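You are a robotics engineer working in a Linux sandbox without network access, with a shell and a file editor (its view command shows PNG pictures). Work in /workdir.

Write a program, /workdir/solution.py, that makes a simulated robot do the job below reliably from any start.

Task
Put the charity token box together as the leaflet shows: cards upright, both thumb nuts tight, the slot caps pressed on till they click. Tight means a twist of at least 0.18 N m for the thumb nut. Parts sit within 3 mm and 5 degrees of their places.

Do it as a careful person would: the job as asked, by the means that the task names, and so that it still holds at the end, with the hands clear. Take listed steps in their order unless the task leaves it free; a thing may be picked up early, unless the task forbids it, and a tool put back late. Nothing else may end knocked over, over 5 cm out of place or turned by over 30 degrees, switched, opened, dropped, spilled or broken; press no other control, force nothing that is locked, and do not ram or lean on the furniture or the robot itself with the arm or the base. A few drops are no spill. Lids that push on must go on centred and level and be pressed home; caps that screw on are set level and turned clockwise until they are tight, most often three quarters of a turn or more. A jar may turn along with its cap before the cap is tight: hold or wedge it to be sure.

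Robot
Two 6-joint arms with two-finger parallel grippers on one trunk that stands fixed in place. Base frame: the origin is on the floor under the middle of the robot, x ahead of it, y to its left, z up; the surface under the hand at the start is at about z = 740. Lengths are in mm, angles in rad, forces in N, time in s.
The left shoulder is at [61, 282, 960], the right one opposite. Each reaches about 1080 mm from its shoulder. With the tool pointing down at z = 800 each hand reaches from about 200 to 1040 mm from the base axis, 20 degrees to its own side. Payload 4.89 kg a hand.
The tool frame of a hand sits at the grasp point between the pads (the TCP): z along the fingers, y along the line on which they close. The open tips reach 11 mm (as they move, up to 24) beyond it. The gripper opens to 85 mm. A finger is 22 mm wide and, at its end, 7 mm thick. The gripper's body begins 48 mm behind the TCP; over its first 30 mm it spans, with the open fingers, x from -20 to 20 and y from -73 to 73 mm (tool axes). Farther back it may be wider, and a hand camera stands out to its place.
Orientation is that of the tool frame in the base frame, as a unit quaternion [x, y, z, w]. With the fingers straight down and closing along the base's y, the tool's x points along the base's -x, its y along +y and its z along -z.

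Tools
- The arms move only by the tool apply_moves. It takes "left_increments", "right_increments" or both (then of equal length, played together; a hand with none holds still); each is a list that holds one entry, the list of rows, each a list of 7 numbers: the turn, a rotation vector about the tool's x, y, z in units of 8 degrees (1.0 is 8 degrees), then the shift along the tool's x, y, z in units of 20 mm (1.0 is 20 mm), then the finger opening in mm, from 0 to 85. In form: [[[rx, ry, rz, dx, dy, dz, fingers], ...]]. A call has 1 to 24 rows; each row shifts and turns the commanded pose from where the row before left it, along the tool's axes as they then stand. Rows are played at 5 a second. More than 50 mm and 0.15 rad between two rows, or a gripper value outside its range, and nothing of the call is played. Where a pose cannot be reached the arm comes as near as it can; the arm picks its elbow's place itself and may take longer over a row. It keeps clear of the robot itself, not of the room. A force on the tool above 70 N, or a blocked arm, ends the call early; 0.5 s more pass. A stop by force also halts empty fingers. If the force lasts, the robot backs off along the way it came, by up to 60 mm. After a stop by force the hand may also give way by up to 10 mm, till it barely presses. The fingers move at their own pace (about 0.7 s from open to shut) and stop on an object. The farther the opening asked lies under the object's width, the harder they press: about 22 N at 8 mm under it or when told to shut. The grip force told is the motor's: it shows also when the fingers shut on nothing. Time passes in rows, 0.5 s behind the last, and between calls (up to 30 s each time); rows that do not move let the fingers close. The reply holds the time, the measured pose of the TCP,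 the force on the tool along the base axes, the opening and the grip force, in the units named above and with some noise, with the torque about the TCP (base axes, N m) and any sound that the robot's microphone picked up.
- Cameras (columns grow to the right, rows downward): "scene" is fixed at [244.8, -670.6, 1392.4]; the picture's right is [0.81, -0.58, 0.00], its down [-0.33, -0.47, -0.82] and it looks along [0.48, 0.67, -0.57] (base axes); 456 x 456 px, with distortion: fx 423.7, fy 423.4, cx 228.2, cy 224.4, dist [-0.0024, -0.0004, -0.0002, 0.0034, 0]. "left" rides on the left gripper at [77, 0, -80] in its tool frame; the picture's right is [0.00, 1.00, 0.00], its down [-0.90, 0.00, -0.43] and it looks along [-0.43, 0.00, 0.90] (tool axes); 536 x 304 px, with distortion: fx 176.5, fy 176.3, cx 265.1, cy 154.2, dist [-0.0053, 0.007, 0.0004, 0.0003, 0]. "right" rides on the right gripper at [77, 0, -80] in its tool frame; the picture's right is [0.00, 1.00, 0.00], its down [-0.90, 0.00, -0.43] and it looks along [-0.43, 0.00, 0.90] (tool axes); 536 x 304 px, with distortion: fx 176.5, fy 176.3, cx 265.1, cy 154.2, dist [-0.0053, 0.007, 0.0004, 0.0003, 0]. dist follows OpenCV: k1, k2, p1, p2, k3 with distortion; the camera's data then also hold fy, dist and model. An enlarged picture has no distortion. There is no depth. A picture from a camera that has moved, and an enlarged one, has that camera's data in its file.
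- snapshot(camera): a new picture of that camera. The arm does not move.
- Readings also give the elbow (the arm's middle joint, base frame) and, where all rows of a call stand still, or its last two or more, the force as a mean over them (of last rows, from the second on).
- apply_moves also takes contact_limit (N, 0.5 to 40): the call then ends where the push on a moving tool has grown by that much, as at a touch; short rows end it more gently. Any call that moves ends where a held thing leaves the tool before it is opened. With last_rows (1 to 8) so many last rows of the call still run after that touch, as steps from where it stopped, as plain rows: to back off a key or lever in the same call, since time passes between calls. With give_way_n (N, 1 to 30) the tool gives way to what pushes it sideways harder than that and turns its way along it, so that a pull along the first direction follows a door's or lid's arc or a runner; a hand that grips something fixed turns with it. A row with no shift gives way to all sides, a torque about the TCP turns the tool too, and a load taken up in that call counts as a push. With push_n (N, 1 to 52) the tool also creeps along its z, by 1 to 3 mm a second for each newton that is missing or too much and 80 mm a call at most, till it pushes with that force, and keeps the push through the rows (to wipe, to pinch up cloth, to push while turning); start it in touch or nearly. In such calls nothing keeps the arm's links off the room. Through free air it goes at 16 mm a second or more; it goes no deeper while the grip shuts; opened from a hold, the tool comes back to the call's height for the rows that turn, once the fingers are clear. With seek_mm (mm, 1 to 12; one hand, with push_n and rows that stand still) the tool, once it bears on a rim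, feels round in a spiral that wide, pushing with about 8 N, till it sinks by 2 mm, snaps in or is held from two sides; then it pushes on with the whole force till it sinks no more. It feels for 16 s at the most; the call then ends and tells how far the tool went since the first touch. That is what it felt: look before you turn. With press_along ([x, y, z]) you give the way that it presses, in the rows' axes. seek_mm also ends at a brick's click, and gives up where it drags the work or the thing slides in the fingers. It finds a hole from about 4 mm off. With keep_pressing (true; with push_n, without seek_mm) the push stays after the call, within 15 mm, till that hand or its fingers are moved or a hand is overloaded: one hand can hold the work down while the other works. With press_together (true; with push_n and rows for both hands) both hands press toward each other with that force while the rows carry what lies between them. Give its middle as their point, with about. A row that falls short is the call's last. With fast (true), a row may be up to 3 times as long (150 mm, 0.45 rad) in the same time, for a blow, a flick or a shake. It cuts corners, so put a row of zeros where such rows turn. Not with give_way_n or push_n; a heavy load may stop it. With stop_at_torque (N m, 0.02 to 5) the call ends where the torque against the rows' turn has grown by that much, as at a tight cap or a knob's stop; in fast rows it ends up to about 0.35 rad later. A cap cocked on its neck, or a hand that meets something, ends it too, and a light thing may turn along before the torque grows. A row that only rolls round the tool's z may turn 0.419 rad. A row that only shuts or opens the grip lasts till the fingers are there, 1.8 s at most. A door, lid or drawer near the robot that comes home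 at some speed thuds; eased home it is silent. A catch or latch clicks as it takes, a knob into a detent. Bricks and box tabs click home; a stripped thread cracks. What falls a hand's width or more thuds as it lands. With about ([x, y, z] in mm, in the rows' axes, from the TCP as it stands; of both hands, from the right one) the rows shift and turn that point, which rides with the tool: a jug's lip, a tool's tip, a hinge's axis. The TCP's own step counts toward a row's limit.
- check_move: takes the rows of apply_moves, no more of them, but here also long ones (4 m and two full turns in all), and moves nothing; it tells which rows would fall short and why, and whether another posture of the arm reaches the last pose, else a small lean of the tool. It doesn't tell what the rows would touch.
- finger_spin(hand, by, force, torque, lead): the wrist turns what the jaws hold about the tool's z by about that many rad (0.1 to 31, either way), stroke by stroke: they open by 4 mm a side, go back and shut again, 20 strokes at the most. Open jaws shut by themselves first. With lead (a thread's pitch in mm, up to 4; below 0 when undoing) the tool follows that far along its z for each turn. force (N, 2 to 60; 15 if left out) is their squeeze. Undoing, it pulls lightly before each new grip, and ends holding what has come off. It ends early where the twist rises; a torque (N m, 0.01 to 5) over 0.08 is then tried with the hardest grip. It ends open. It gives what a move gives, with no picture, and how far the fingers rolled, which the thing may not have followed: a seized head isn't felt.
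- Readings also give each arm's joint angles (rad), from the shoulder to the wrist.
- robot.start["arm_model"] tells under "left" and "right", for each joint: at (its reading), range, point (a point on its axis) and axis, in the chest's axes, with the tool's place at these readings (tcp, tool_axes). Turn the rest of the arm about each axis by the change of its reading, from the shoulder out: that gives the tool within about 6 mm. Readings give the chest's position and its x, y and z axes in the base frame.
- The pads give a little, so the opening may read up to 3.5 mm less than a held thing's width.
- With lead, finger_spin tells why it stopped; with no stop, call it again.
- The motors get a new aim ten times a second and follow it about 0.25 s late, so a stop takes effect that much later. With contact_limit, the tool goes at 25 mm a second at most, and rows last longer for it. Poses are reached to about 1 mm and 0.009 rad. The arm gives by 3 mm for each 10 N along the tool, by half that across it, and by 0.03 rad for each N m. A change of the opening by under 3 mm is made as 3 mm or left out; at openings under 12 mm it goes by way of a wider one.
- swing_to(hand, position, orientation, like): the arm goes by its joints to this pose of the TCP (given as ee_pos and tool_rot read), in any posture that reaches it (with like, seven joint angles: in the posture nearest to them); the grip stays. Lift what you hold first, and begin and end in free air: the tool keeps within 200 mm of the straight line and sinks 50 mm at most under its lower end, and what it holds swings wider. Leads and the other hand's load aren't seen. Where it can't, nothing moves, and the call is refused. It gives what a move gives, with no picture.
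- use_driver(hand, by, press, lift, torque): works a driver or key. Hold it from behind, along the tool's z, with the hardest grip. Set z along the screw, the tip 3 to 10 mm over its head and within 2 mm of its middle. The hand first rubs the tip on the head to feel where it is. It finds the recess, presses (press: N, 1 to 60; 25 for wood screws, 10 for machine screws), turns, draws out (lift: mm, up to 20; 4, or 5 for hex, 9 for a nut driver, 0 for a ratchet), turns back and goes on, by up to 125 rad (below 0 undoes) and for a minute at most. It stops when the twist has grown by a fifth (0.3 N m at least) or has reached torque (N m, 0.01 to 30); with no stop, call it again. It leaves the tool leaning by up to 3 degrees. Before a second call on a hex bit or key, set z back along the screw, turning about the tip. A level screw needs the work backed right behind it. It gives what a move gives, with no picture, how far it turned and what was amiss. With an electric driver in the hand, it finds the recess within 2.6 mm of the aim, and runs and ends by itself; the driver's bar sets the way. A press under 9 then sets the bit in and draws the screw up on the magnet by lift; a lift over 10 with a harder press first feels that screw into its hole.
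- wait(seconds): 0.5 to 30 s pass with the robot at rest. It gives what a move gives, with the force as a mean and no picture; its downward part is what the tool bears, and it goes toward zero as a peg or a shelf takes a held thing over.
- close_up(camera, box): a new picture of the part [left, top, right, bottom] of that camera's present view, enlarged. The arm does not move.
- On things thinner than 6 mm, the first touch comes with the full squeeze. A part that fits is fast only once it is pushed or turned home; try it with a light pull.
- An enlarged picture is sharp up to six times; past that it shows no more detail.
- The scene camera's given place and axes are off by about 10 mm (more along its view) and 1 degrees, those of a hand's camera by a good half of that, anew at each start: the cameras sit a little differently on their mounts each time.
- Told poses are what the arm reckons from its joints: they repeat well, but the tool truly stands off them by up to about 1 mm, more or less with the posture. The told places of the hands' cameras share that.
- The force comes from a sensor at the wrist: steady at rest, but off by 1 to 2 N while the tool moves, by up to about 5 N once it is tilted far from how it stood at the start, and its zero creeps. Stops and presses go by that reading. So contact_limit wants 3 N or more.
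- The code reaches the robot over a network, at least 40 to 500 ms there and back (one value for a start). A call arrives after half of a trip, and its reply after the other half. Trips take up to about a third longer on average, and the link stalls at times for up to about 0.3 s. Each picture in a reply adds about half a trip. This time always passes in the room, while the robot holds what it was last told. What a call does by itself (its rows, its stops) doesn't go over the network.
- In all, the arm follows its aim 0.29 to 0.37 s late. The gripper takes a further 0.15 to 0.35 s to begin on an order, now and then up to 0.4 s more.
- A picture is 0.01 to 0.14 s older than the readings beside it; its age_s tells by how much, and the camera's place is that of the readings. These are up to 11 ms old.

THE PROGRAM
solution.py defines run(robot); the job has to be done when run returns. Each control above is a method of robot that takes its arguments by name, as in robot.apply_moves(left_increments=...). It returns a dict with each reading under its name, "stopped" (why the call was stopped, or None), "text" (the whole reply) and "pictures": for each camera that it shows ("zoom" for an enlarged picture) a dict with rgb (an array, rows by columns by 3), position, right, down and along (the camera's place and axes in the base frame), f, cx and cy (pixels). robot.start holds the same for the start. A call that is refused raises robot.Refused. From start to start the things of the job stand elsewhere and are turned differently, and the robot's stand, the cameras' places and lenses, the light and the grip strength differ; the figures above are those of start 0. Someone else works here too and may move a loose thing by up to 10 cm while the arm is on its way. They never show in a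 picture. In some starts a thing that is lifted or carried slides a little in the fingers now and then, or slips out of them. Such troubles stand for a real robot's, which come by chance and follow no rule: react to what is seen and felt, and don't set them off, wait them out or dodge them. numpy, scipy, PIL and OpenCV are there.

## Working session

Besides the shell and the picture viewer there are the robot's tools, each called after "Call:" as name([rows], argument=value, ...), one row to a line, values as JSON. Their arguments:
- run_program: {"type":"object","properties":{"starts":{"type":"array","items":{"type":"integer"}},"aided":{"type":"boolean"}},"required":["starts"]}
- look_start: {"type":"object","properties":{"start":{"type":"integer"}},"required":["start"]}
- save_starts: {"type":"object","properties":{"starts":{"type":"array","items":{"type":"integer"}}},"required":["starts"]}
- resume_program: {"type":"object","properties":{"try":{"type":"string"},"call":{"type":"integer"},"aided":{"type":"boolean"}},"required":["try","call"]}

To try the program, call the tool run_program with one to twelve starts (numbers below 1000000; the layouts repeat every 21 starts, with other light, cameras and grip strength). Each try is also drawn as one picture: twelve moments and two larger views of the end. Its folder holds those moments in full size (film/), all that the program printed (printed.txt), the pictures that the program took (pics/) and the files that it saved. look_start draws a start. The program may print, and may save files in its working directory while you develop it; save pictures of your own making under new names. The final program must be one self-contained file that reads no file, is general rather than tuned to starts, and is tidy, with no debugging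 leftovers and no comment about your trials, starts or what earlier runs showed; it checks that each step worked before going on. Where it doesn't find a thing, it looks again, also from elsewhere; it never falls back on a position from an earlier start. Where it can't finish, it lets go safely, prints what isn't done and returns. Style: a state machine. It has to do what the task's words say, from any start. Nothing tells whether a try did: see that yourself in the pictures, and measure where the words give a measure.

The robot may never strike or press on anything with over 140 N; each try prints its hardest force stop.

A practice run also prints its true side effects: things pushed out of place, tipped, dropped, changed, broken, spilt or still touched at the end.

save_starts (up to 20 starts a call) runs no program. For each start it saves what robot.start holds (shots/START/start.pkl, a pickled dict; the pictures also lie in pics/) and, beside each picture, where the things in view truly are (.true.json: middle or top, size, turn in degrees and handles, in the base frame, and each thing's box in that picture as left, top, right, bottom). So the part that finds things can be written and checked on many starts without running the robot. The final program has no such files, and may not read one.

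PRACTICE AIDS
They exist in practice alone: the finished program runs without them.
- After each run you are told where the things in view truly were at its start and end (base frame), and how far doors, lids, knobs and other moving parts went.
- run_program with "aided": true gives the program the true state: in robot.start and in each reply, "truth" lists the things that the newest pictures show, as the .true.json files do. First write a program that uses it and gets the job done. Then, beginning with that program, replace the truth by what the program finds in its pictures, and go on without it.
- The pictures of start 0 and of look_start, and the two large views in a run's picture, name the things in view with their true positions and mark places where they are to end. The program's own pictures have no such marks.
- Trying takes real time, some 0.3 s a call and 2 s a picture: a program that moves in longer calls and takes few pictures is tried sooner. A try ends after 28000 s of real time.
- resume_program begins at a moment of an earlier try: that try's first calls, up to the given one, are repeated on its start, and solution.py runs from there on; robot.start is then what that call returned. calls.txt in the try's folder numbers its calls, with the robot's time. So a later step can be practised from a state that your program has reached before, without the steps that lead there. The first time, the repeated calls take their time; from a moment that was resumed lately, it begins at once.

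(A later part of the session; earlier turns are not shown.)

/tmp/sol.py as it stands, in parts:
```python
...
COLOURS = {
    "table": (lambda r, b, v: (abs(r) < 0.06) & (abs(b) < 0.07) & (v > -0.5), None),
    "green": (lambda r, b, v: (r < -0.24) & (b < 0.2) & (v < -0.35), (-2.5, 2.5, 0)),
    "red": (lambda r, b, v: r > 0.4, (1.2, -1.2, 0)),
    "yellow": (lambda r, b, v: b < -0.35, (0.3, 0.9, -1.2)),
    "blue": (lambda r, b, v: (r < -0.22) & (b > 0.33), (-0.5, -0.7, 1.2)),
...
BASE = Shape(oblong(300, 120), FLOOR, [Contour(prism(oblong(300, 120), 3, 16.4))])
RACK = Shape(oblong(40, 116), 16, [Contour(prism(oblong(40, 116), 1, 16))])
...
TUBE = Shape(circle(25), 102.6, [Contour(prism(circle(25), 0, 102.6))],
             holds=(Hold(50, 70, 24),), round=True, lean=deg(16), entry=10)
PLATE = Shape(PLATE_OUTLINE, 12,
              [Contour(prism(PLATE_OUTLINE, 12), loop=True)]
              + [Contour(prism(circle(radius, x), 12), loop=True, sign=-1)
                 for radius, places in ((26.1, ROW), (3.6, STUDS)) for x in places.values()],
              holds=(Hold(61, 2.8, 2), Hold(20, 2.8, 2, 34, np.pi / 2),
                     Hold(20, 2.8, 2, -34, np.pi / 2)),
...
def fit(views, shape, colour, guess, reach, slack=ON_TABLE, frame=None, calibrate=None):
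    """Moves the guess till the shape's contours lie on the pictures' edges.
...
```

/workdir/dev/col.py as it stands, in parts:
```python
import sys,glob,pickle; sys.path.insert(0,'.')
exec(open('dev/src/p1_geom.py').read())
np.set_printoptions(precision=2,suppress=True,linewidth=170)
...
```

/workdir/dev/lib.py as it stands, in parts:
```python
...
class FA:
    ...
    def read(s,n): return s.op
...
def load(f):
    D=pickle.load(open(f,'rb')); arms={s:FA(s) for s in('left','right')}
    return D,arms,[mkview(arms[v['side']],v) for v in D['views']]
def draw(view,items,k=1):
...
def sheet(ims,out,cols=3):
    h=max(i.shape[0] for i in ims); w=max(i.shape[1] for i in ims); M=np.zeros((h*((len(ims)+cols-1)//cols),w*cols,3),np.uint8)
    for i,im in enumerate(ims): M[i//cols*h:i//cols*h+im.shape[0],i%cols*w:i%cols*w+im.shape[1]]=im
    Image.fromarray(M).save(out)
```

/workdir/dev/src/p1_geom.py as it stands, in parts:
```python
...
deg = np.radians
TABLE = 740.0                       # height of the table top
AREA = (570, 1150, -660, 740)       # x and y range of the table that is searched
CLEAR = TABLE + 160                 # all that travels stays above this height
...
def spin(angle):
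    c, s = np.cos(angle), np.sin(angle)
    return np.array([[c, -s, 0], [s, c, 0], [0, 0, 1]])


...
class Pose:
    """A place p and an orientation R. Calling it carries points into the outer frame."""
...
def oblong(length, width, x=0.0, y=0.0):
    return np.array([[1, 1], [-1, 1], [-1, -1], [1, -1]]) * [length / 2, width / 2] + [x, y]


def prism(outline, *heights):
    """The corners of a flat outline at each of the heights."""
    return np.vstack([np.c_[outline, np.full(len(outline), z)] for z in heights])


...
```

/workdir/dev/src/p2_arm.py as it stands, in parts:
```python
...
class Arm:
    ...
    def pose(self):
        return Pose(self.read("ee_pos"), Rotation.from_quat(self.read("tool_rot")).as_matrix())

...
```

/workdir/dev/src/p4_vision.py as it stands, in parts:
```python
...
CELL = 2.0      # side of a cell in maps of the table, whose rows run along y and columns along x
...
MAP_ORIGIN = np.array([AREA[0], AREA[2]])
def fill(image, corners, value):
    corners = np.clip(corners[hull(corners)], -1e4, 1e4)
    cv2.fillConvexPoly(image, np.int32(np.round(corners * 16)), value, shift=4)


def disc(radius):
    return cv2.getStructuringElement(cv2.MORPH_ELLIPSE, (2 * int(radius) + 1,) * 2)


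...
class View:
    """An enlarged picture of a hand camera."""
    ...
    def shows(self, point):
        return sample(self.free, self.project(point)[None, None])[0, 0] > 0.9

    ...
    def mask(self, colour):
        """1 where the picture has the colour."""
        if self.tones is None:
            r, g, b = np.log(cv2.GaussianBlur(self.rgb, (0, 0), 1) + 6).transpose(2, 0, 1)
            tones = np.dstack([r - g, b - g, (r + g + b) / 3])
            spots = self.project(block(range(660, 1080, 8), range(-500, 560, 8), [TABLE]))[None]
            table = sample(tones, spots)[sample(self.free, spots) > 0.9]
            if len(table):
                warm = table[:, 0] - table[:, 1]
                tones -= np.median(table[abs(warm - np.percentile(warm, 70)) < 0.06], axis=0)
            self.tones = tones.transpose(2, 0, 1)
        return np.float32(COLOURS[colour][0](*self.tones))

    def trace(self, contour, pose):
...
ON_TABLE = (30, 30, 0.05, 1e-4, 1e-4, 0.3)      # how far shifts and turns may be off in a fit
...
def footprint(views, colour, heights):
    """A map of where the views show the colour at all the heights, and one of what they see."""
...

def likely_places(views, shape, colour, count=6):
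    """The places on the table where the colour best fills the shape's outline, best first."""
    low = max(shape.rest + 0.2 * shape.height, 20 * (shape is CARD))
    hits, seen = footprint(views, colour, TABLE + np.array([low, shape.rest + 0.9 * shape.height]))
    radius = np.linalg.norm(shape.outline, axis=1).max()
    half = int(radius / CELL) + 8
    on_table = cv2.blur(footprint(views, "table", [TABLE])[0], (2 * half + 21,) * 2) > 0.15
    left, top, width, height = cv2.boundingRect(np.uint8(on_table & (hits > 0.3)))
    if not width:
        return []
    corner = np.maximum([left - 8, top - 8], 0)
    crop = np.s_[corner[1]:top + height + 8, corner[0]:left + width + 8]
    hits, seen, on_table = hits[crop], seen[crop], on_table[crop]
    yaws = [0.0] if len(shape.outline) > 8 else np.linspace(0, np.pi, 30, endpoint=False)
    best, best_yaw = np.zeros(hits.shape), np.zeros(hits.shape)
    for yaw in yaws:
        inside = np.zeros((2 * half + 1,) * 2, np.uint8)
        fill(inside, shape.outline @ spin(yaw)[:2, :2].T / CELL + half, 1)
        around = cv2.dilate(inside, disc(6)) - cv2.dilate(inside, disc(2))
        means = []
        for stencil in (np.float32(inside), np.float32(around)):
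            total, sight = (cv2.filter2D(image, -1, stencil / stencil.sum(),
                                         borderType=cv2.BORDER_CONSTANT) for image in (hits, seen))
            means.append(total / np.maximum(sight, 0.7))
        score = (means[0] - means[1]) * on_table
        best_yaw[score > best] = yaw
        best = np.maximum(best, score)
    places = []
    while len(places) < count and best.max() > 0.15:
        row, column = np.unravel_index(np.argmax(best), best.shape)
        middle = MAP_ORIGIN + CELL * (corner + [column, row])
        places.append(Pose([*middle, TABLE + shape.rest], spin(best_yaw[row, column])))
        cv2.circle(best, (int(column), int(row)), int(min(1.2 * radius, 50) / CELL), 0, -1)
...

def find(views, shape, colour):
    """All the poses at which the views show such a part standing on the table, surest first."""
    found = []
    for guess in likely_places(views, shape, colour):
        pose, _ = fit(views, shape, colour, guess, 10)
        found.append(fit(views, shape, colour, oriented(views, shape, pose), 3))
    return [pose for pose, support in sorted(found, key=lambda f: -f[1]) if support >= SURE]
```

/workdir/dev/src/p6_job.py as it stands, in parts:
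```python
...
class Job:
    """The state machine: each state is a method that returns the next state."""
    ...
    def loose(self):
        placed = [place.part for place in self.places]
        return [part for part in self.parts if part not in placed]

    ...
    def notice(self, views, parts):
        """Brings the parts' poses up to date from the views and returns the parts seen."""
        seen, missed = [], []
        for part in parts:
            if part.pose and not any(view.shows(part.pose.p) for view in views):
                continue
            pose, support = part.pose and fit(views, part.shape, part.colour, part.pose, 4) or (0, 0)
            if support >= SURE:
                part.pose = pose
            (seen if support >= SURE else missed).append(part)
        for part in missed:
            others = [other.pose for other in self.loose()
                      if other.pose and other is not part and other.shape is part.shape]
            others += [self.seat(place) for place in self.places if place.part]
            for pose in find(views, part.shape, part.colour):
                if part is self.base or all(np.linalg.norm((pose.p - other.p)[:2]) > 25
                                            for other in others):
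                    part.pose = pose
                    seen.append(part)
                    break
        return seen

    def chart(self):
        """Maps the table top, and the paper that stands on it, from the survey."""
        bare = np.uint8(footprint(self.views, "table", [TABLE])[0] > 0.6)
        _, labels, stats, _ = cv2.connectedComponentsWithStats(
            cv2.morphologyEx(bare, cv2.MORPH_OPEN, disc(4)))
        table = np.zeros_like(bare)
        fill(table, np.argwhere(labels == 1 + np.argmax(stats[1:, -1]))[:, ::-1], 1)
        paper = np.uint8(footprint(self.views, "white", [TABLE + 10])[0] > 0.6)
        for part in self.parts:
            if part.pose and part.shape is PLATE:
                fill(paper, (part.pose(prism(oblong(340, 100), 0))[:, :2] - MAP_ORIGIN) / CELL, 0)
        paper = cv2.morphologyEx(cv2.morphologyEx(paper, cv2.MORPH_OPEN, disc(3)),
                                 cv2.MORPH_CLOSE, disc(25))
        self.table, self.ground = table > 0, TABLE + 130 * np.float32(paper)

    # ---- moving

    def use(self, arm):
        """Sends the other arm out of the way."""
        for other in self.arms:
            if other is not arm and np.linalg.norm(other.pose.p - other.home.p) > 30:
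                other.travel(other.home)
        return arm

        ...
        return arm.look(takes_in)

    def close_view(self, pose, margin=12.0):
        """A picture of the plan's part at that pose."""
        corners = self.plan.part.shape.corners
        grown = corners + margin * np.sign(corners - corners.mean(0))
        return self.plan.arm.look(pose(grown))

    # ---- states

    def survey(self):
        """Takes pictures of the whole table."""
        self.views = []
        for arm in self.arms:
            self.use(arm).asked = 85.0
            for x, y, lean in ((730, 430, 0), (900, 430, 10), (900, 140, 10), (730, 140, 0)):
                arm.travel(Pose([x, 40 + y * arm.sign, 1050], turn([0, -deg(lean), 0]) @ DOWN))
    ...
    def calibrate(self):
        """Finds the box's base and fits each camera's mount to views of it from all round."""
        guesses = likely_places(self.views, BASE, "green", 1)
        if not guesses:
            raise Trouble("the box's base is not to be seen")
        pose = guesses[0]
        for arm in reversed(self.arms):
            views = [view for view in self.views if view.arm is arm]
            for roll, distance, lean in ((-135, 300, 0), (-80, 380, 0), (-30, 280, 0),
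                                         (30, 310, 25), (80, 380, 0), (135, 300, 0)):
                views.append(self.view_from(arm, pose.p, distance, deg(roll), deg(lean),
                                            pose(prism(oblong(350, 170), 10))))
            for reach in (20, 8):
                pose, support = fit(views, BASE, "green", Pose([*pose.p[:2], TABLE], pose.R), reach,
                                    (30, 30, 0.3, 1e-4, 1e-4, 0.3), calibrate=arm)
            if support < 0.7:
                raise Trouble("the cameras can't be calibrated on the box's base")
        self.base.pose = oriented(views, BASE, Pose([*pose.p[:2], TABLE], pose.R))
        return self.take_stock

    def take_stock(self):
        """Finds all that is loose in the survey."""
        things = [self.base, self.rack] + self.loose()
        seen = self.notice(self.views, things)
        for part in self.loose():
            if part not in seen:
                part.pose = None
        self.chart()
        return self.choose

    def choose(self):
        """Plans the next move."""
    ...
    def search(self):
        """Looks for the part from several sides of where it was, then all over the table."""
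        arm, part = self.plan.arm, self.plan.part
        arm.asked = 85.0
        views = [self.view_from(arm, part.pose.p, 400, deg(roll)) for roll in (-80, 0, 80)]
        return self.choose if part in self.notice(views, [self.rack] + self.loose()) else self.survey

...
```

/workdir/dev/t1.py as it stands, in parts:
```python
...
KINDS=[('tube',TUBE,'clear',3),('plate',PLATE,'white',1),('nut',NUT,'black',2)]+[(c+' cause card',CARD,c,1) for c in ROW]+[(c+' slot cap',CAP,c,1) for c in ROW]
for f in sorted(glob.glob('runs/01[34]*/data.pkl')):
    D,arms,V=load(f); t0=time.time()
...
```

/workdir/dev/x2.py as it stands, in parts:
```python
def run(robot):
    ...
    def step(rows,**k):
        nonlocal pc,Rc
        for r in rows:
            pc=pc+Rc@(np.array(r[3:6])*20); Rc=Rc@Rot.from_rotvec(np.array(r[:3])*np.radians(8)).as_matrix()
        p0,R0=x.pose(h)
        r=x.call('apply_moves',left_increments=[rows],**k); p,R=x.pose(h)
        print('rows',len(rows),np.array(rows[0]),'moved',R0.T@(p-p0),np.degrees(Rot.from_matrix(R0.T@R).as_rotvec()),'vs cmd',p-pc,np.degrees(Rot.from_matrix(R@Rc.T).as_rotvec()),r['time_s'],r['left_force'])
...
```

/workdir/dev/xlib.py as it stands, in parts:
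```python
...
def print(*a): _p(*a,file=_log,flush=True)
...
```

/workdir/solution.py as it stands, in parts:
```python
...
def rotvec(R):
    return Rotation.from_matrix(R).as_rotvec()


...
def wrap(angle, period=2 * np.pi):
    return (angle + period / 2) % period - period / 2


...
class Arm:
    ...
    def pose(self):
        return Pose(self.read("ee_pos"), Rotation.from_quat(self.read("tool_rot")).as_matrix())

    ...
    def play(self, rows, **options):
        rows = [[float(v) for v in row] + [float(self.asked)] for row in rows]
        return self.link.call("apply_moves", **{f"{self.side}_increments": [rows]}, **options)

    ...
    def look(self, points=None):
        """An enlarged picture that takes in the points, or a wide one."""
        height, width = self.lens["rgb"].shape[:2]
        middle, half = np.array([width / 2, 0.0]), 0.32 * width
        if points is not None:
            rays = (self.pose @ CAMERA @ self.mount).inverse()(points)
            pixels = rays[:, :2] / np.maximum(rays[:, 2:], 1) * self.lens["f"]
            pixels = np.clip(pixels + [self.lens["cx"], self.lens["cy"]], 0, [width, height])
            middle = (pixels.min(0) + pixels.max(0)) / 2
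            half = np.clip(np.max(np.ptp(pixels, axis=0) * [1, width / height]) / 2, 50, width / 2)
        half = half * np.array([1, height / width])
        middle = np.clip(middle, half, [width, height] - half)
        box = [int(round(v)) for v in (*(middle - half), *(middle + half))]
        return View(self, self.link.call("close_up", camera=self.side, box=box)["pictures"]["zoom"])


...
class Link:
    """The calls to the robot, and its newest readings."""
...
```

View /workdir/view/a.png

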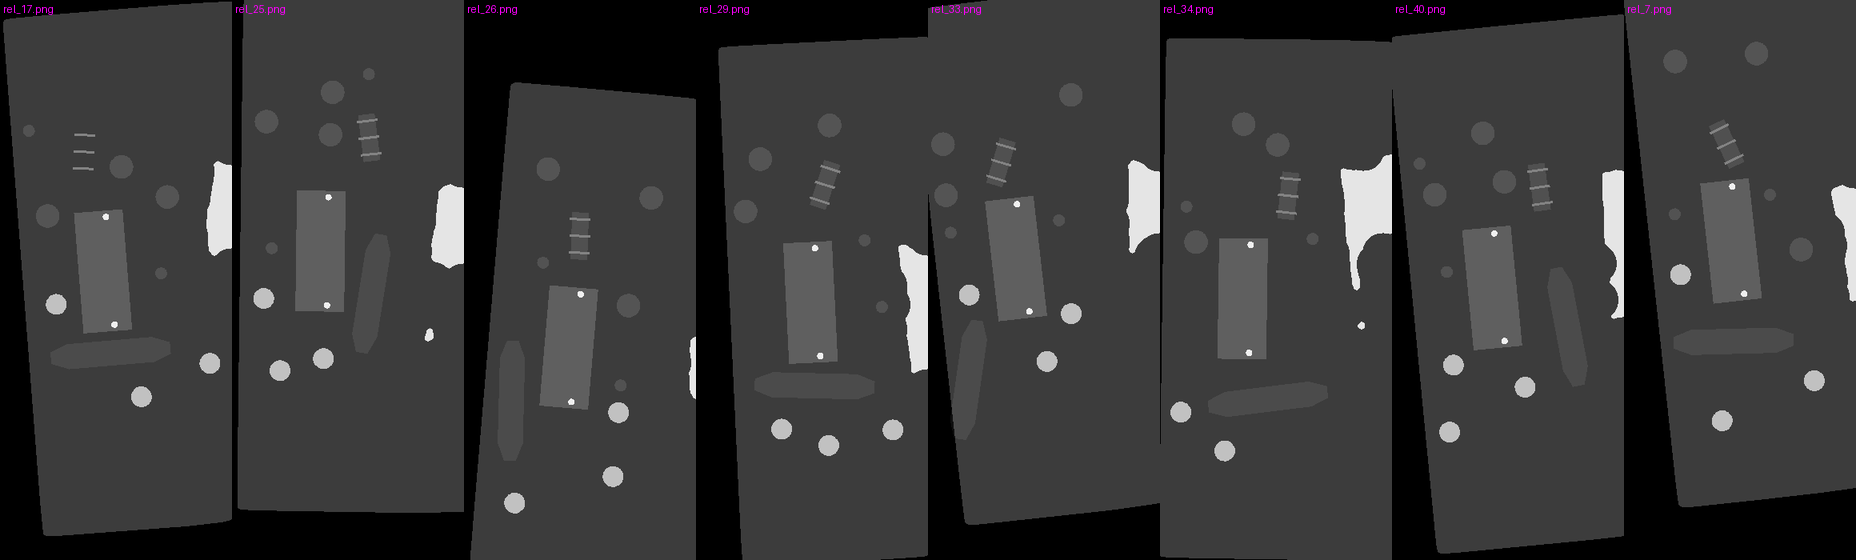

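```bash
cd /workdir; cat > dev/t3.py <<'E'
from lib import *
ims=[]
for f,sh,c,P in(('runs/014_start34/data.pkl',TUBE,'clear',Pose([630,208,740])),('runs/013_start17/data.pkl',RACK,'black',Pose([780,-281,740],spin(deg(2))))):
    D,arms,V=load(f)
    for s,(p,R) in pickle.load(open(f.replace('data','mount'),'rb')).items(): arms[s].mount=Pose(p,R)
    S=[v for v in V if v.tag=='survey']; Q,s=fit(S,sh,c,P,5); print(Q.p,s,[(p.p[:2],round(np.degrees(p.yaw))) for p in likely_places(S,sh,c)])
    for v in S:
        if v.shows(P.p): ims+=[draw(v,[(sh,c,Q)]),np.uint8(np.dstack([v.mask(c),v.mask('table')*.5,v.mask('white')])*255)]
sheet(ims,'view/a.png',4)
E
python3 dev/t3.py
```

```text
[630.09 208.9  740.  ] 0.9693877551020408 [(array([620., 368.]), 0), (array([732., 462.]), 0), (array([ 612., -582.]), 0), (array([ 678., -568.]), 0), (array([ 578., -582.]), 0), (array([ 576., -464.]), 0)]
[ 779.79 -281.25  740.  ] 0.5503355704697986 [(array([ 730., -650.]), 90), (array([1046.,  712.]), 174), (array([ 780., -652.]), 84), (array([ 854., -654.]), 84), (array([770., 730.]), 102), (array([928., 730.]), 72)]
```

View /workdir/view/a.png

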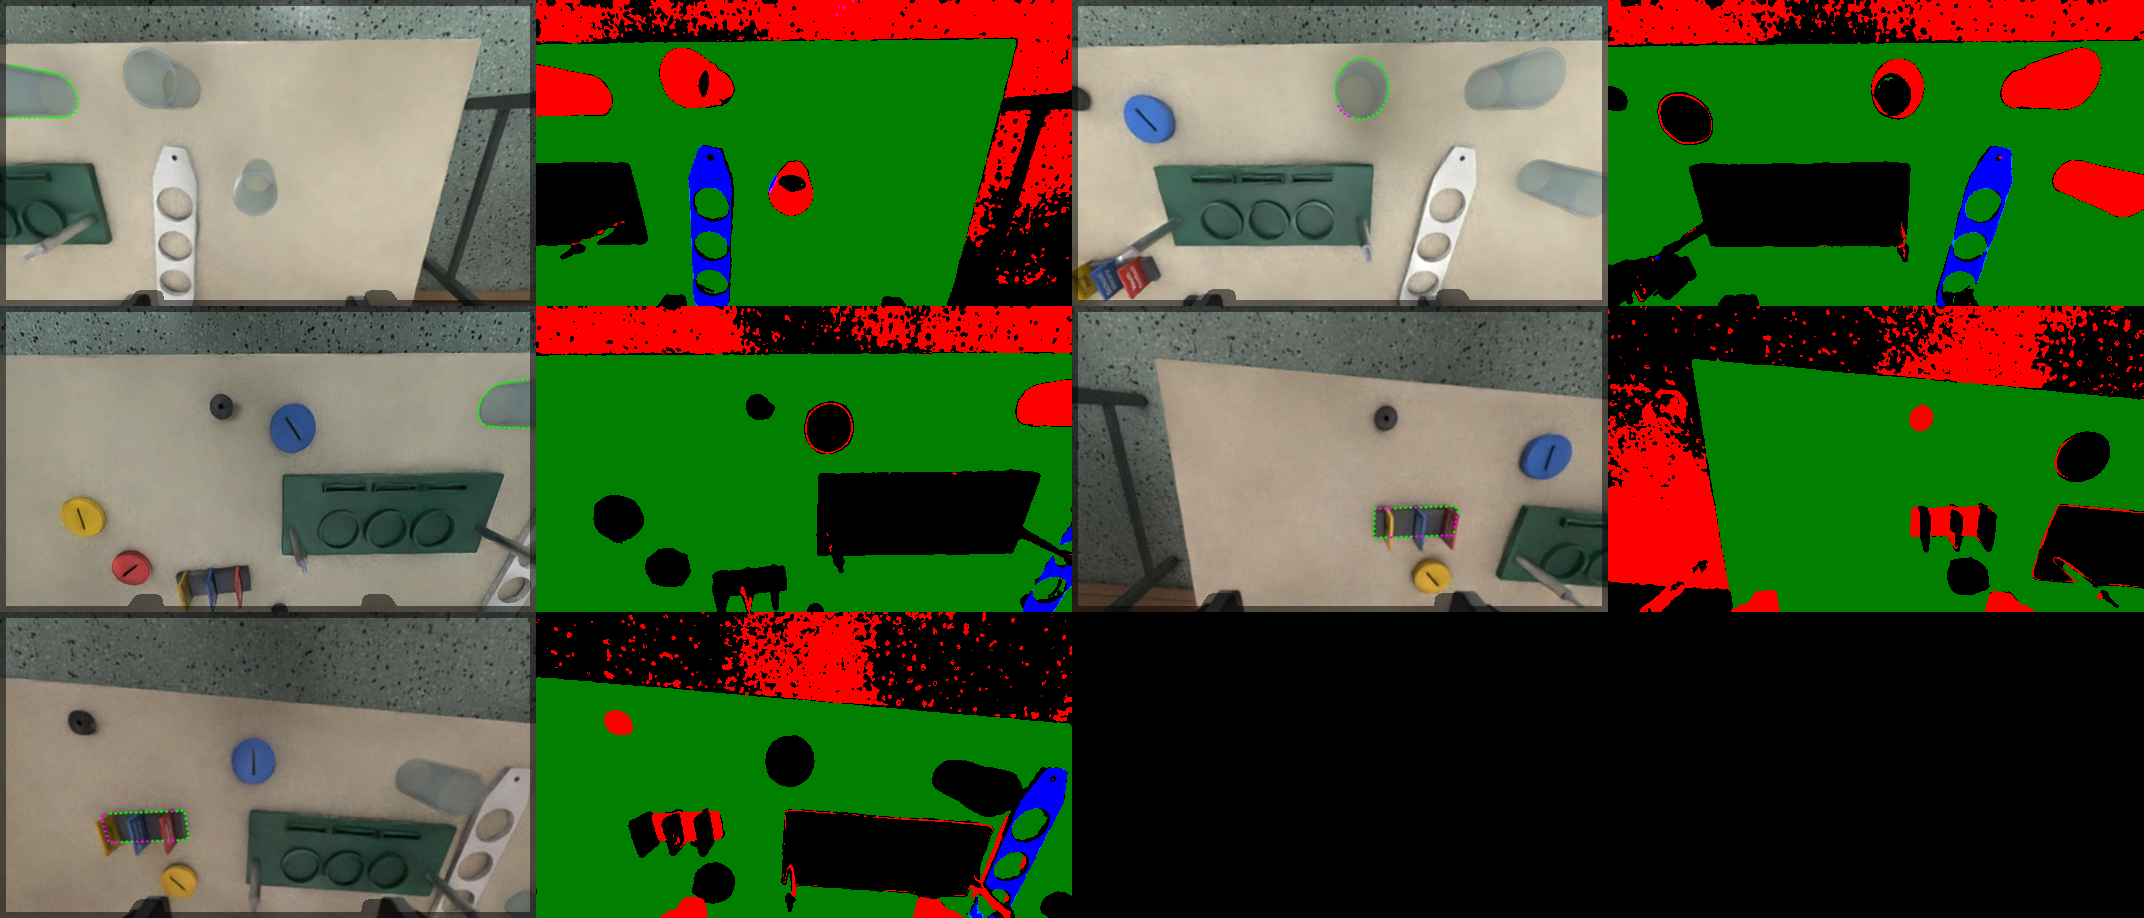

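```bash
cd /workdir/dev/src; python3 - <<'E'
s=open('p1_geom.py').read()
s=s.replace("AREA = (570, 1150, -660, 740) ","AREA = (520, 1200, -720, 800) ")
open('p1_geom.py','w').write(s)
s=open('p4_vision.py').read()
s=s.replace('''        return np.float32(COLOURS[colour][0](*self.tones))
''','''        mask = COLOURS[colour][0](*self.tones)
        if colour in ("clear", "white"):
            mask = ndimage.binary_fill_holes(ndimage.binary_opening(mask))
        return np.float32(mask)
''')
s=s.replace("def likely_places(views, shape, colour, count=6):","""def table_top(views):
    \"\"\"A map of the table top.\"\"\"
    bare = np.uint8(footprint(views, "table", [TABLE])[0] > 0.6)
    labels, count = ndimage.label(cv2.morphologyEx(bare, cv2.MORPH_OPEN, disc(4)))
    table = np.zeros_like(bare)
    if count:
        largest = 1 + np.argmax(np.bincount(labels.ravel())[1:])
        fill(table, np.argwhere(labels == largest)[:, ::-1], 1)
    return table > 0


def likely_places(views, on_table, shape, colour, count=6):""")
s=s.replace('''    on_table = cv2.blur(footprint(views, "table", [TABLE])[0], (2 * half + 21,) * 2) > 0.15
''','')
s=s.replace("def find(views, shape, colour):","def find(views, table, shape, colour):").replace("likely_places(views, shape, colour):","likely_places(views, table, shape, colour):")
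open('p4_vision.py','w').write(s)
s=open('p6_job.py').read()
a=s.index('    def chart(self):'); b=s.index('    # ---- moving')
s=s[:a]+'''    def chart_paper(self):
        """Maps the leaflet, which is white and not the top plate, as an obstacle."""
        paper = np.uint8(footprint(self.views, "white", [TABLE + 10])[0] > 0.6)
        for part in self.parts:
            if part.pose and part.shape is PLATE:
                fill(paper, (part.pose(prism(oblong(340, 100), 0))[:, :2] - MAP_ORIGIN) / CELL, 0)
        paper = cv2.morphologyEx(cv2.morphologyEx(paper, cv2.MORPH_CLOSE, disc(25)),
                                 cv2.MORPH_OPEN, disc(10))
        self.ground = TABLE + 130 * np.float32(paper)

'''+s[b:]
s=s.replace("        self.chart()\n","        if self.ground is None:\n            self.chart_paper()\n")
s=s.replace("find(views, part.shape, part.colour)","find(views, self.table, part.shape, part.colour)")
s=s.replace('''        guesses = likely_places(self.views, BASE, "green", 1)''','''        guesses = likely_places(self.views, table_top(self.views), BASE, "green", 1)''')
s=s.replace('''        things = [self.base, self.rack] + self.loose()
''','''        self.table = table_top(self.views)
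        things = [self.base, self.rack] + self.loose()
''')
open('p6_job.py','w').write(s)
E
cd /workdir; cat > dev/t2.py <<'E'
"offline: detection on the stored surveys, then the plans for the whole job"
from lib import *
class FR:
    def __init__(s,start): s.start=start
for f in sorted(glob.glob('runs/01[34]*/data.pkl')):
    D,arms,V=load(f); t0=time.time()
    for s,(p,R) in pickle.load(open(f.replace('data','mount'),'rb')).items(): arms[s].mount=Pose(p,R)
    J=Job(FR(D['start'])); J.views=[v for v in V if v.tag=='survey']
    J.take_stock(); out=f"{f[5:16]} {time.time()-t0:.1f}s base {np.degrees(J.base.pose.yaw):.0f} rack {J.rack.pose and J.rack.pose.p[:2].round()} missing {[p.colour for p in J.parts if not p.pose]} paper {np.argwhere(J.ground>800).min(0)[1]*2+520 if J.ground.max()>800 else None}"
    print(out); out=''
    while True:
        t0=time.time(); st=J.choose()
        if st.__name__!='locate': out+=' => '+st.__name__; break
        p=J.plan; t=p.part.pose@p.grip; lean=np.degrees(np.arccos(-t.R[2,2]))
        out+=f" {p.place.name.split()[-1][:2] if p.place else 'RELAY'}{'' if p.place else ':'+p.part.colour+str(p.goal.p[:2].astype(int))}{p.arm.side[0].upper()}{lean:.0f}({p.cost:.0f}{',%.0fs'%(time.time()-t0) if time.time()-t0>2 else ''})"
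        if p.place: p.place.part=p.part; p.place.done=True
        else: p.part.pose=p.goal@p.turn
    print('  ',out)
E
python3 dev/t2.py
```

```text
013_start17 10.3s base -95 rack [ 780. -281.] missing [] paper 1086
    caR0(13) caR0(8) caR0(8) RELAY:black[700   0]L20(28) caR0(8) caL0(9) RELAY:clear[700 100]L40(47) caL0(8) RELAY:white[760 380]L0(44) plL15(48) nuL0(19) nuR0(18) caL0(9) caR0(12) caR15(43) => finish
013_start7/ 9.9s base -96 rack [ 826. -301.] missing [] paper 1090
    caR0(14) caR0(8) caR5(18) RELAY:red[ 700 -280]R30(47) caR0(8) caL10(18) RELAY:clear[700 -40]L20(30) caL0(11) plL20(56) nuL0(20) RELAY:black[700 -80]R25(47) nuR0(19) caR5(14) caR0(9) caR0(8) => finish
014_start25 11.2s base -89 rack [ 912. -317.] missing [] paper 1064
    caR0(13) caR0(8) caR0(9) caR0(8) caL0(7) caL0(8) plL5(63) nuL0(19) nuR0(19) caR0(9) caR0(8) caR0(8) => finish
014_start26 9.2s base -85 rack [858. -71.] missing [] paper 1128
    caL10(23) caL15(25) caL0(13) caL0(7) caL0(8) caL0(9) plL0(24) nuL0(19) nuL0(23) caL15(32) RELAY:yellow[740 -40]R25(32) caL0(8) RELAY:red[740 -40]L30(54) caL0(9) => finish
014_start29 9.8s base -93 rack [ 891. -199.] missing [] paper 1080
    caR20(29) caR0(12) caR0(9) caL0(9) caL0(9) RELAY:clear[720   0]L25(32) caL0(8) plL20(91) RELAY:black[720   0]R25(38) nuL0(19) RELAY:black[720   0]L30(68) nuR0(22) caL10(27) caR15(35) caL5(16) => finish
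014_start33 10.4s base -97 rack [ 751. -255.] missing [] paper 1066
    caR0(9) caR0(8) caR10(18) caL0(7) caL0(8) caL5(14) plR15(48) nuL0(19) RELAY:black[660  20]R5(20) nuR0(19) caR0(10) caR0(8) caR0(7) => finish
014_start34 10.4s base -89 rack [ 890. -171.] missing ['clear'] paper 1024
    caR0(10) caR0(9) caR0(9) caL0(7) caL0(7) => survey
014_start40 10.7s base -95 rack [ 938. -193.] missing [] paper 1094
    caR0(13) caR0(9) caR5(14) caL0(7) caL0(8) caL0(8) RELAY:white[700 220]L15(73) plL15(48) nuL0(19) nuR0(18) caR15(29) caR5(16) caR0(7) => finish
```

```bash
cd /workdir; cat > dev/t3.py <<'E'
from lib import *
ims=[]
for f,sh,c,P in(('runs/014_start34/data.pkl',TUBE,'clear',Pose([630,208,740])),):
    D,arms,V=load(f)
    for s,(p,R) in pickle.load(open(f.replace('data','mount'),'rb')).items(): arms[s].mount=Pose(p,R)
    S=[v for v in V if v.tag=='survey']; T=table_top(S)
    for g in likely_places(S,T,sh,c): Q,s=fit(S,sh,c,g,10); print(g.p,Q.p,s)
    h,_=footprint(S,c,TABLE+np.array([20,92])); print((h[455:475:2,45:70:2]*9).astype(int))
E
python3 dev/t3.py
```

```text
[620. 368. 740.] [621.18 369.39 740.  ] 0.9191919191919192
[732. 462. 740.] [730.73 466.13 740.  ] 0.9583333333333334
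[ 680. -564.  740.] [ 680. -564.  740.] 0.0
[674. 734. 740.] [674. 734. 740.] 0.0
[ 588. -562.  740.] [ 588. -562.  740.] 0.0
[712. 734. 740.] [712. 734. 740.] 0.0
[[0 6 2 0 0 0 0 0 9 0 0 0 0]
 [3 0 0 0 0 0 0 0 0 9 0 0 0]
 [2 0 0 0 0 0 0 0 0 0 7 0 0]
 [0 0 0 0 0 0 0 0 0 0 0 0 0]
 [0 0 0 0 0 0 0 0 0 0 0 0 0]
 [0 0 0 0 0 0 0 0 0 0 0 0 0]
 [0 0 0 0 0 0 0 0 0 0 0 1 0]
 [8 0 0 0 0 0 0 0 4 4 4 0 0]
 [9 0 0 0 0 0 4 4 4 4 9 0 0]
 [3 9 0 4 4 4 4 4 4 9 4 0 0]]
```

```bash
cd /workdir; python3 - <<'E'
s=open('dev/src/p4_vision.py').read()
s=s.replace('''        mask = COLOURS[colour][0](*self.tones)
        if colour in ("clear", "white"):
            mask = ndimage.binary_fill_holes(ndimage.binary_opening(mask))
        return np.float32(mask)
''','''        mask = np.uint8(COLOURS[colour][0](*self.tones))
        if colour in ("clear", "white"):    # the table shows through tubes and the plate's holes
            mask = cv2.morphologyEx(cv2.morphologyEx(mask, cv2.MORPH_OPEN, disc(1)),
                                    cv2.MORPH_CLOSE, disc(self.f / 14))
        return np.float32(mask)
''')
s=s.replace('''    hits, seen, on_table = hits[crop], seen[crop], on_table[crop]
''','''    hits, seen = (hits * on_table)[crop], seen[crop]
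''').replace("score = (means[0] - means[1]) * on_table","score = means[0] - means[1]")
open('dev/src/p4_vision.py','w').write(s)
E
python3 dev/t3.py | head -6; python3 dev/t2.py | grep missing
cat > dev/probe.py <<'E'


# ======================================================================== dev probe (not final)
import pickle as _pk, time as _time, traceback as _tb, os as _os
np.set_printoptions(precision=2, suppress=True, linewidth=200)
_LOG = None; _S = dict(n=0, job=None, truth={}, fits=[], views=[], quiet=0)
def _log(*a): print(*a, file=_LOG, flush=True)
_call = Link.call
def _lcall(self, name, **k):
    _S['n'] += 1
    r = _call(self, name, **k)
    if r.get('truth'): _S['truth'] = r['truth']
    side = k.get('hand') or ('left' if 'left_increments' in k else 'right')
    if name != 'close_up' and (r.get('stopped') or r.get('heard') or name != 'apply_moves' or len(k) > 1):
        extra = ' | '.join(l for l in r['text'].split('\n') if not l.startswith(('time_s', 'left_', 'right_', 'chest', 'left joints', 'right joints', 'truth')))
        extra = extra.replace('the force on the tool changed by as much as was asked; the commanded pose now lies on the row\'s line, as far along as the tool got', 'TOUCH')
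        _log(f"    #{_S['n']} {name} t={r['time_s']} {[x for x in k if not x.endswith('increments')]} p={r[side+'_ee_pos']} F={r[side+'_force']} T={r[side+'_torque']} op={r[side+'_opening']} {extra[:400]}")
    return r
Link.call = _lcall
_vinit = View.__init__
def _vi(self, arm, picture):
    _vinit(self, arm, picture); self.n = _S['n']; self.idx = len(_S['views'])
    _S['views'].append(dict(n=self.n, side=arm.side, pic=picture, pos=arm.read('ee_pos'), rot=arm.read('tool_rot'), opening=arm.read('opening'), truth=_S['truth'], state=_S.get('state')))
View.__init__ = _vi
_NAMES = {v: k for k, v in list(globals().items()) if isinstance(v, Shape)}
def _rel(a, b, axes=None):
    A = np.eye(3) if axes is None else axes
    return f"d={(a.p - b.p) @ A} r={np.degrees(rotvec(a.R @ b.R.T) @ A)}"
def _true(shape, colour, pose):
    key = {'CARD': colour + ' cause', 'CAP': colour + ' slot', 'TUBE': 'tube', 'NUT': 'nut', 'PLATE': 'plate', 'BASE': 'base', 'RACK': 'rack'}[_NAMES[shape]]
    c = pose([0, 0, 69.5 if shape is BASE else shape.height / 2]); T = [t for t in _S['truth'] if key in t['name']]
    if not T: return ''
    t = min(T, key=lambda t: np.linalg.norm(c - t['centre']))
    return f" TRUE-est={(t['centre'] - c).round(1)} yaw{np.degrees(wrap(deg(t['yaw']) - pose.yaw, np.pi)) * (not shape.round):.1f} tilt{t['tilt']}"
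_fit = fit
def fit(views, shape, colour, guess, reach, slack=ON_TABLE, frame=None, calibrate=None):
    pose, s = _fit(views, shape, colour, guess, reach, slack, frame, calibrate)
    if not _S['quiet']:
        _log(f"    fit {_NAMES[shape]} {colour} #{views[-1].n} sup={s:.2f} at={pose.p} {_rel(pose, guess, frame and frame.R)}{_true(shape, colour, pose)}" + (f" mount {calibrate.mount.p} {rotvec(calibrate.mount.R) * 1e3}" if calibrate else ''))
        _S['fits'].append(dict(views=[v.idx for v in views], shape=_NAMES[shape], colour=colour, guess=(guess.p, guess.R), pose=(pose.p, pose.R), reach=reach, slack=slack, frame=frame and (frame.p, frame.R), support=s, state=_S.get('state')))
    return pose, s
_notice = Job.notice
def _n(self, views, parts):
    before = {p: p.pose for p in parts}; _S['quiet'] += 1
    seen = _notice(self, views, parts); _S['quiet'] -= 1
    for p in parts:
        if p in seen and before[p] and np.linalg.norm(p.pose.p - before[p].p) > 3: _log(f"    MOVED {_NAMES[p.shape]} {p.colour} {before[p].p} -> {p.pose.p} tilt {np.degrees(p.pose.tilt):.0f}{_true(p.shape, p.colour, p.pose)}")
        if p not in seen and (len(views) > 1 or p is self.plan.part) and (not p.pose or any(v.shows(p.pose.p) for v in views)): _log(f"    UNSEEN {_NAMES[p.shape]} {p.colour} {p.pose and p.pose.p}{p.pose and _true(p.shape, p.colour, p.pose)}")
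    return seen
Job.notice = _n
def _wrap(name):
    f = getattr(Job, name)
    def g(self):
        _S['job'] = self; _S['state'] = name; t0 = _time.process_time()
        if name != 'choose': _log(f"  [{name}] #{_S['n']} t={self.link.reading['time_s']}")
        r = f(self)
        if name == 'choose' and self.plan and r and r.__name__ != 'finish':
            p = self.plan; t = p.part.pose @ p.grip
            _log(f"== {p.place.name if p.place else 'RELAY ' + _NAMES[p.part.shape] + ' ' + p.part.colour + ' to ' + str(p.goal.p[:2])} from {p.part.pose.p} {p.arm.side} lean {np.degrees(np.arccos(-t.R[2, 2])):.0f} w {p.hold.width} cost {p.cost:.0f} cpu {_time.process_time() - t0:.1f}")
        if name == 'check' and self.plan.place and _S['truth']:
            B = [t for t in _S['truth'] if 'base' in t['name']]
            _log('    TRUTH', [(t['name'], t['centre'], t['yaw'], t['tilt']) for t in B])
        return r
    g.__name__ = name; setattr(Job, name, g)
for _name in STATES_: _wrap(_name)
_run = run
def run(robot):
    global _LOG
    _LOG = open('log.txt', 'w'); t0 = _time.time()
    try: _run(robot)
    except Exception: _log(_tb.format_exc()); print('CRASH', _tb.format_exc()[-600:])
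    j = _S['job']; _log(f"END t={j.link.reading['time_s']} calls={_S['n']} views={len(_S['views'])} real={_time.time() - t0:.0f} cpu={_time.process_time():.0f} undone={[p.name for p in j.places if not p.done]}")
    _pk.dump(dict(views=_S['views'], fits=_S['fits'], mounts={a.side: (a.mount.p, a.mount.R) for a in j.arms}, start={k: v for k, v in robot.start.items()}), open('data.pkl', 'wb'))
E
cat > dev/build.sh <<'E'
#!/bin/bash
# build.sh [final] [extra file]
cd /workdir; cat dev/src/p*.py > solution.py
if [ "$1" != final ]; then
  python3 - <<'P' >> solution.py
import re
s=open('/workdir/dev/src/p6_job.py').read(); s=s[s.index('# ---- states'):]
names=sorted(set(re.findall(r'return self\.(\w+)(?: if [^\n]*? else self\.(\w+))?\s*\n',s)))
st=sorted({n for pair in names for n in pair if n}|{'survey'})
print('\nSTATES_ =',[n for n in st if re.search(r'def %s\(self\):'%n,s)])
P
  cat dev/probe.py $1 >> solution.py
fi
python3 -c "import solution" && grep -c "" solution.py; grep "^STATES_" solution.py
E
chmod +x dev/build.sh; dev/build.sh
```

```text
[732. 462. 740.] [730.73 466.13 740.  ] 0.9583333333333334
[628. 212. 740.] [630.04 208.88 740.  ] 0.9595959595959596
[618. 368. 740.] [621.18 369.38 740.  ] 0.9191919191919192
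[574. 216. 740.] [583.85 206.63 740.  ] 0.022222222222222223
[902. 744. 740.] [901.66 760.4  740.  ] 0.15517241379310345
[600. 200. 740.] [605.55 207.63 740.  ] 0.0297029702970297
013_start17 13.1s base -95 rack [ 780. -281.] missing [] paper 1086
013_start7/ 12.2s base -96 rack [ 826. -301.] missing [] paper 1090
014_start25 12.8s base -89 rack [ 912. -317.] missing [] paper 1052
014_start26 10.9s base -85 rack [858. -71.] missing [] paper 1128
014_start29 13.3s base -93 rack [ 891. -199.] missing [] paper 1078
014_start33 12.9s base -97 rack [ 751. -255.] missing [] paper 1066
014_start34 17.0s base -89 rack [ 890. -171.] missing [] paper 1024
014_start40 13.1s base -95 rack [ 938. -193.] missing [] paper 1094
1259
STATES_ = ['calibrate', 'carry', 'check', 'choose', 'dropped', 'finish', 'insert', 'locate', 'pick', 'press', 'search', 'set_down', 'survey', 'take_stock', 'tighten']
```

Call:
run_program(starts=[25], aided=true)

```text
start 25: the program ran to its end; ended at 360 s after 236 calls; force stops 0; side effects: wj tok nut1 is still touched; picture: runs/015_start25/film.png
truly, at the start (base frame, mm): token tube middle [648.0, 85.0, 791.0], turned -109.0 degrees; token tube middle [689.0, 266.0, 791.0], turned -135.0 degrees; token tube middle [797.0, 236.0, 791.0], turned -161.0 degrees; top plate middle [918.0, 73.0, 746.0], turned -81.0 degrees; blue cause card middle [912.0, -317.0, 770.0], turned -7.0 degrees; yellow cause card middle [907.0, -359.0, 770.0], turned -7.0 degrees; red cause card middle [917.0, -275.0, 770.0], turned -7.0 degrees; thumb nut middle [911.0, -476.0, 748.0], turned -30.0 degrees; thumb nut middle [668.0, -41.0, 748.0], turned -98.0 degrees; blue slot cap middle [815.0, -324.0, 749.0], turned -75.0 degrees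; yellow slot cap middle [655.0, -358.0, 749.0], turned -92.0 degrees; red slot cap middle [821.0, -431.0, 749.0], turned 7.0 degrees; token box base middle [790.0, -33.0, 809.0], turned -89.0 degrees
truly, at the end (base frame, mm): token tube middle [809.0, -101.0, 809.0], turned -101.0 degrees; token tube middle [809.0, -32.0, 809.0], turned 157.0 degrees; token tube middle [807.0, 35.0, 809.0], turned 150.0 degrees; top plate middle [808.0, -33.0, 862.0], turned -89.0 degrees; blue cause card middle [745.0, 34.0, 783.0], turned -89.0 degrees; yellow cause card middle [747.0, -33.0, 783.0], turned 90.0 degrees; red cause card middle [747.0, -101.0, 783.0], turned 91.0 degrees; thumb nut middle [911.0, -476.0, 748.0], turned -30.0 degrees; thumb nut middle [809.0, 102.0, 897.0], turned -73.0 degrees; blue slot cap middle [815.0, -324.0, 749.0], turned -75.0 degrees; yellow slot cap middle [655.0, -358.0, 749.0], turned -92.0 degrees; red slot cap middle [821.0, -431.0, 749.0], turned 7.0 degrees; token box base middle [790.0, -33.0, 809.0], turned -89.0 degrees; token box leaflet middle [1157.0, 11.0, 873.0], turned -85.0 degrees
Not done: the left thumb nut does not go in
```

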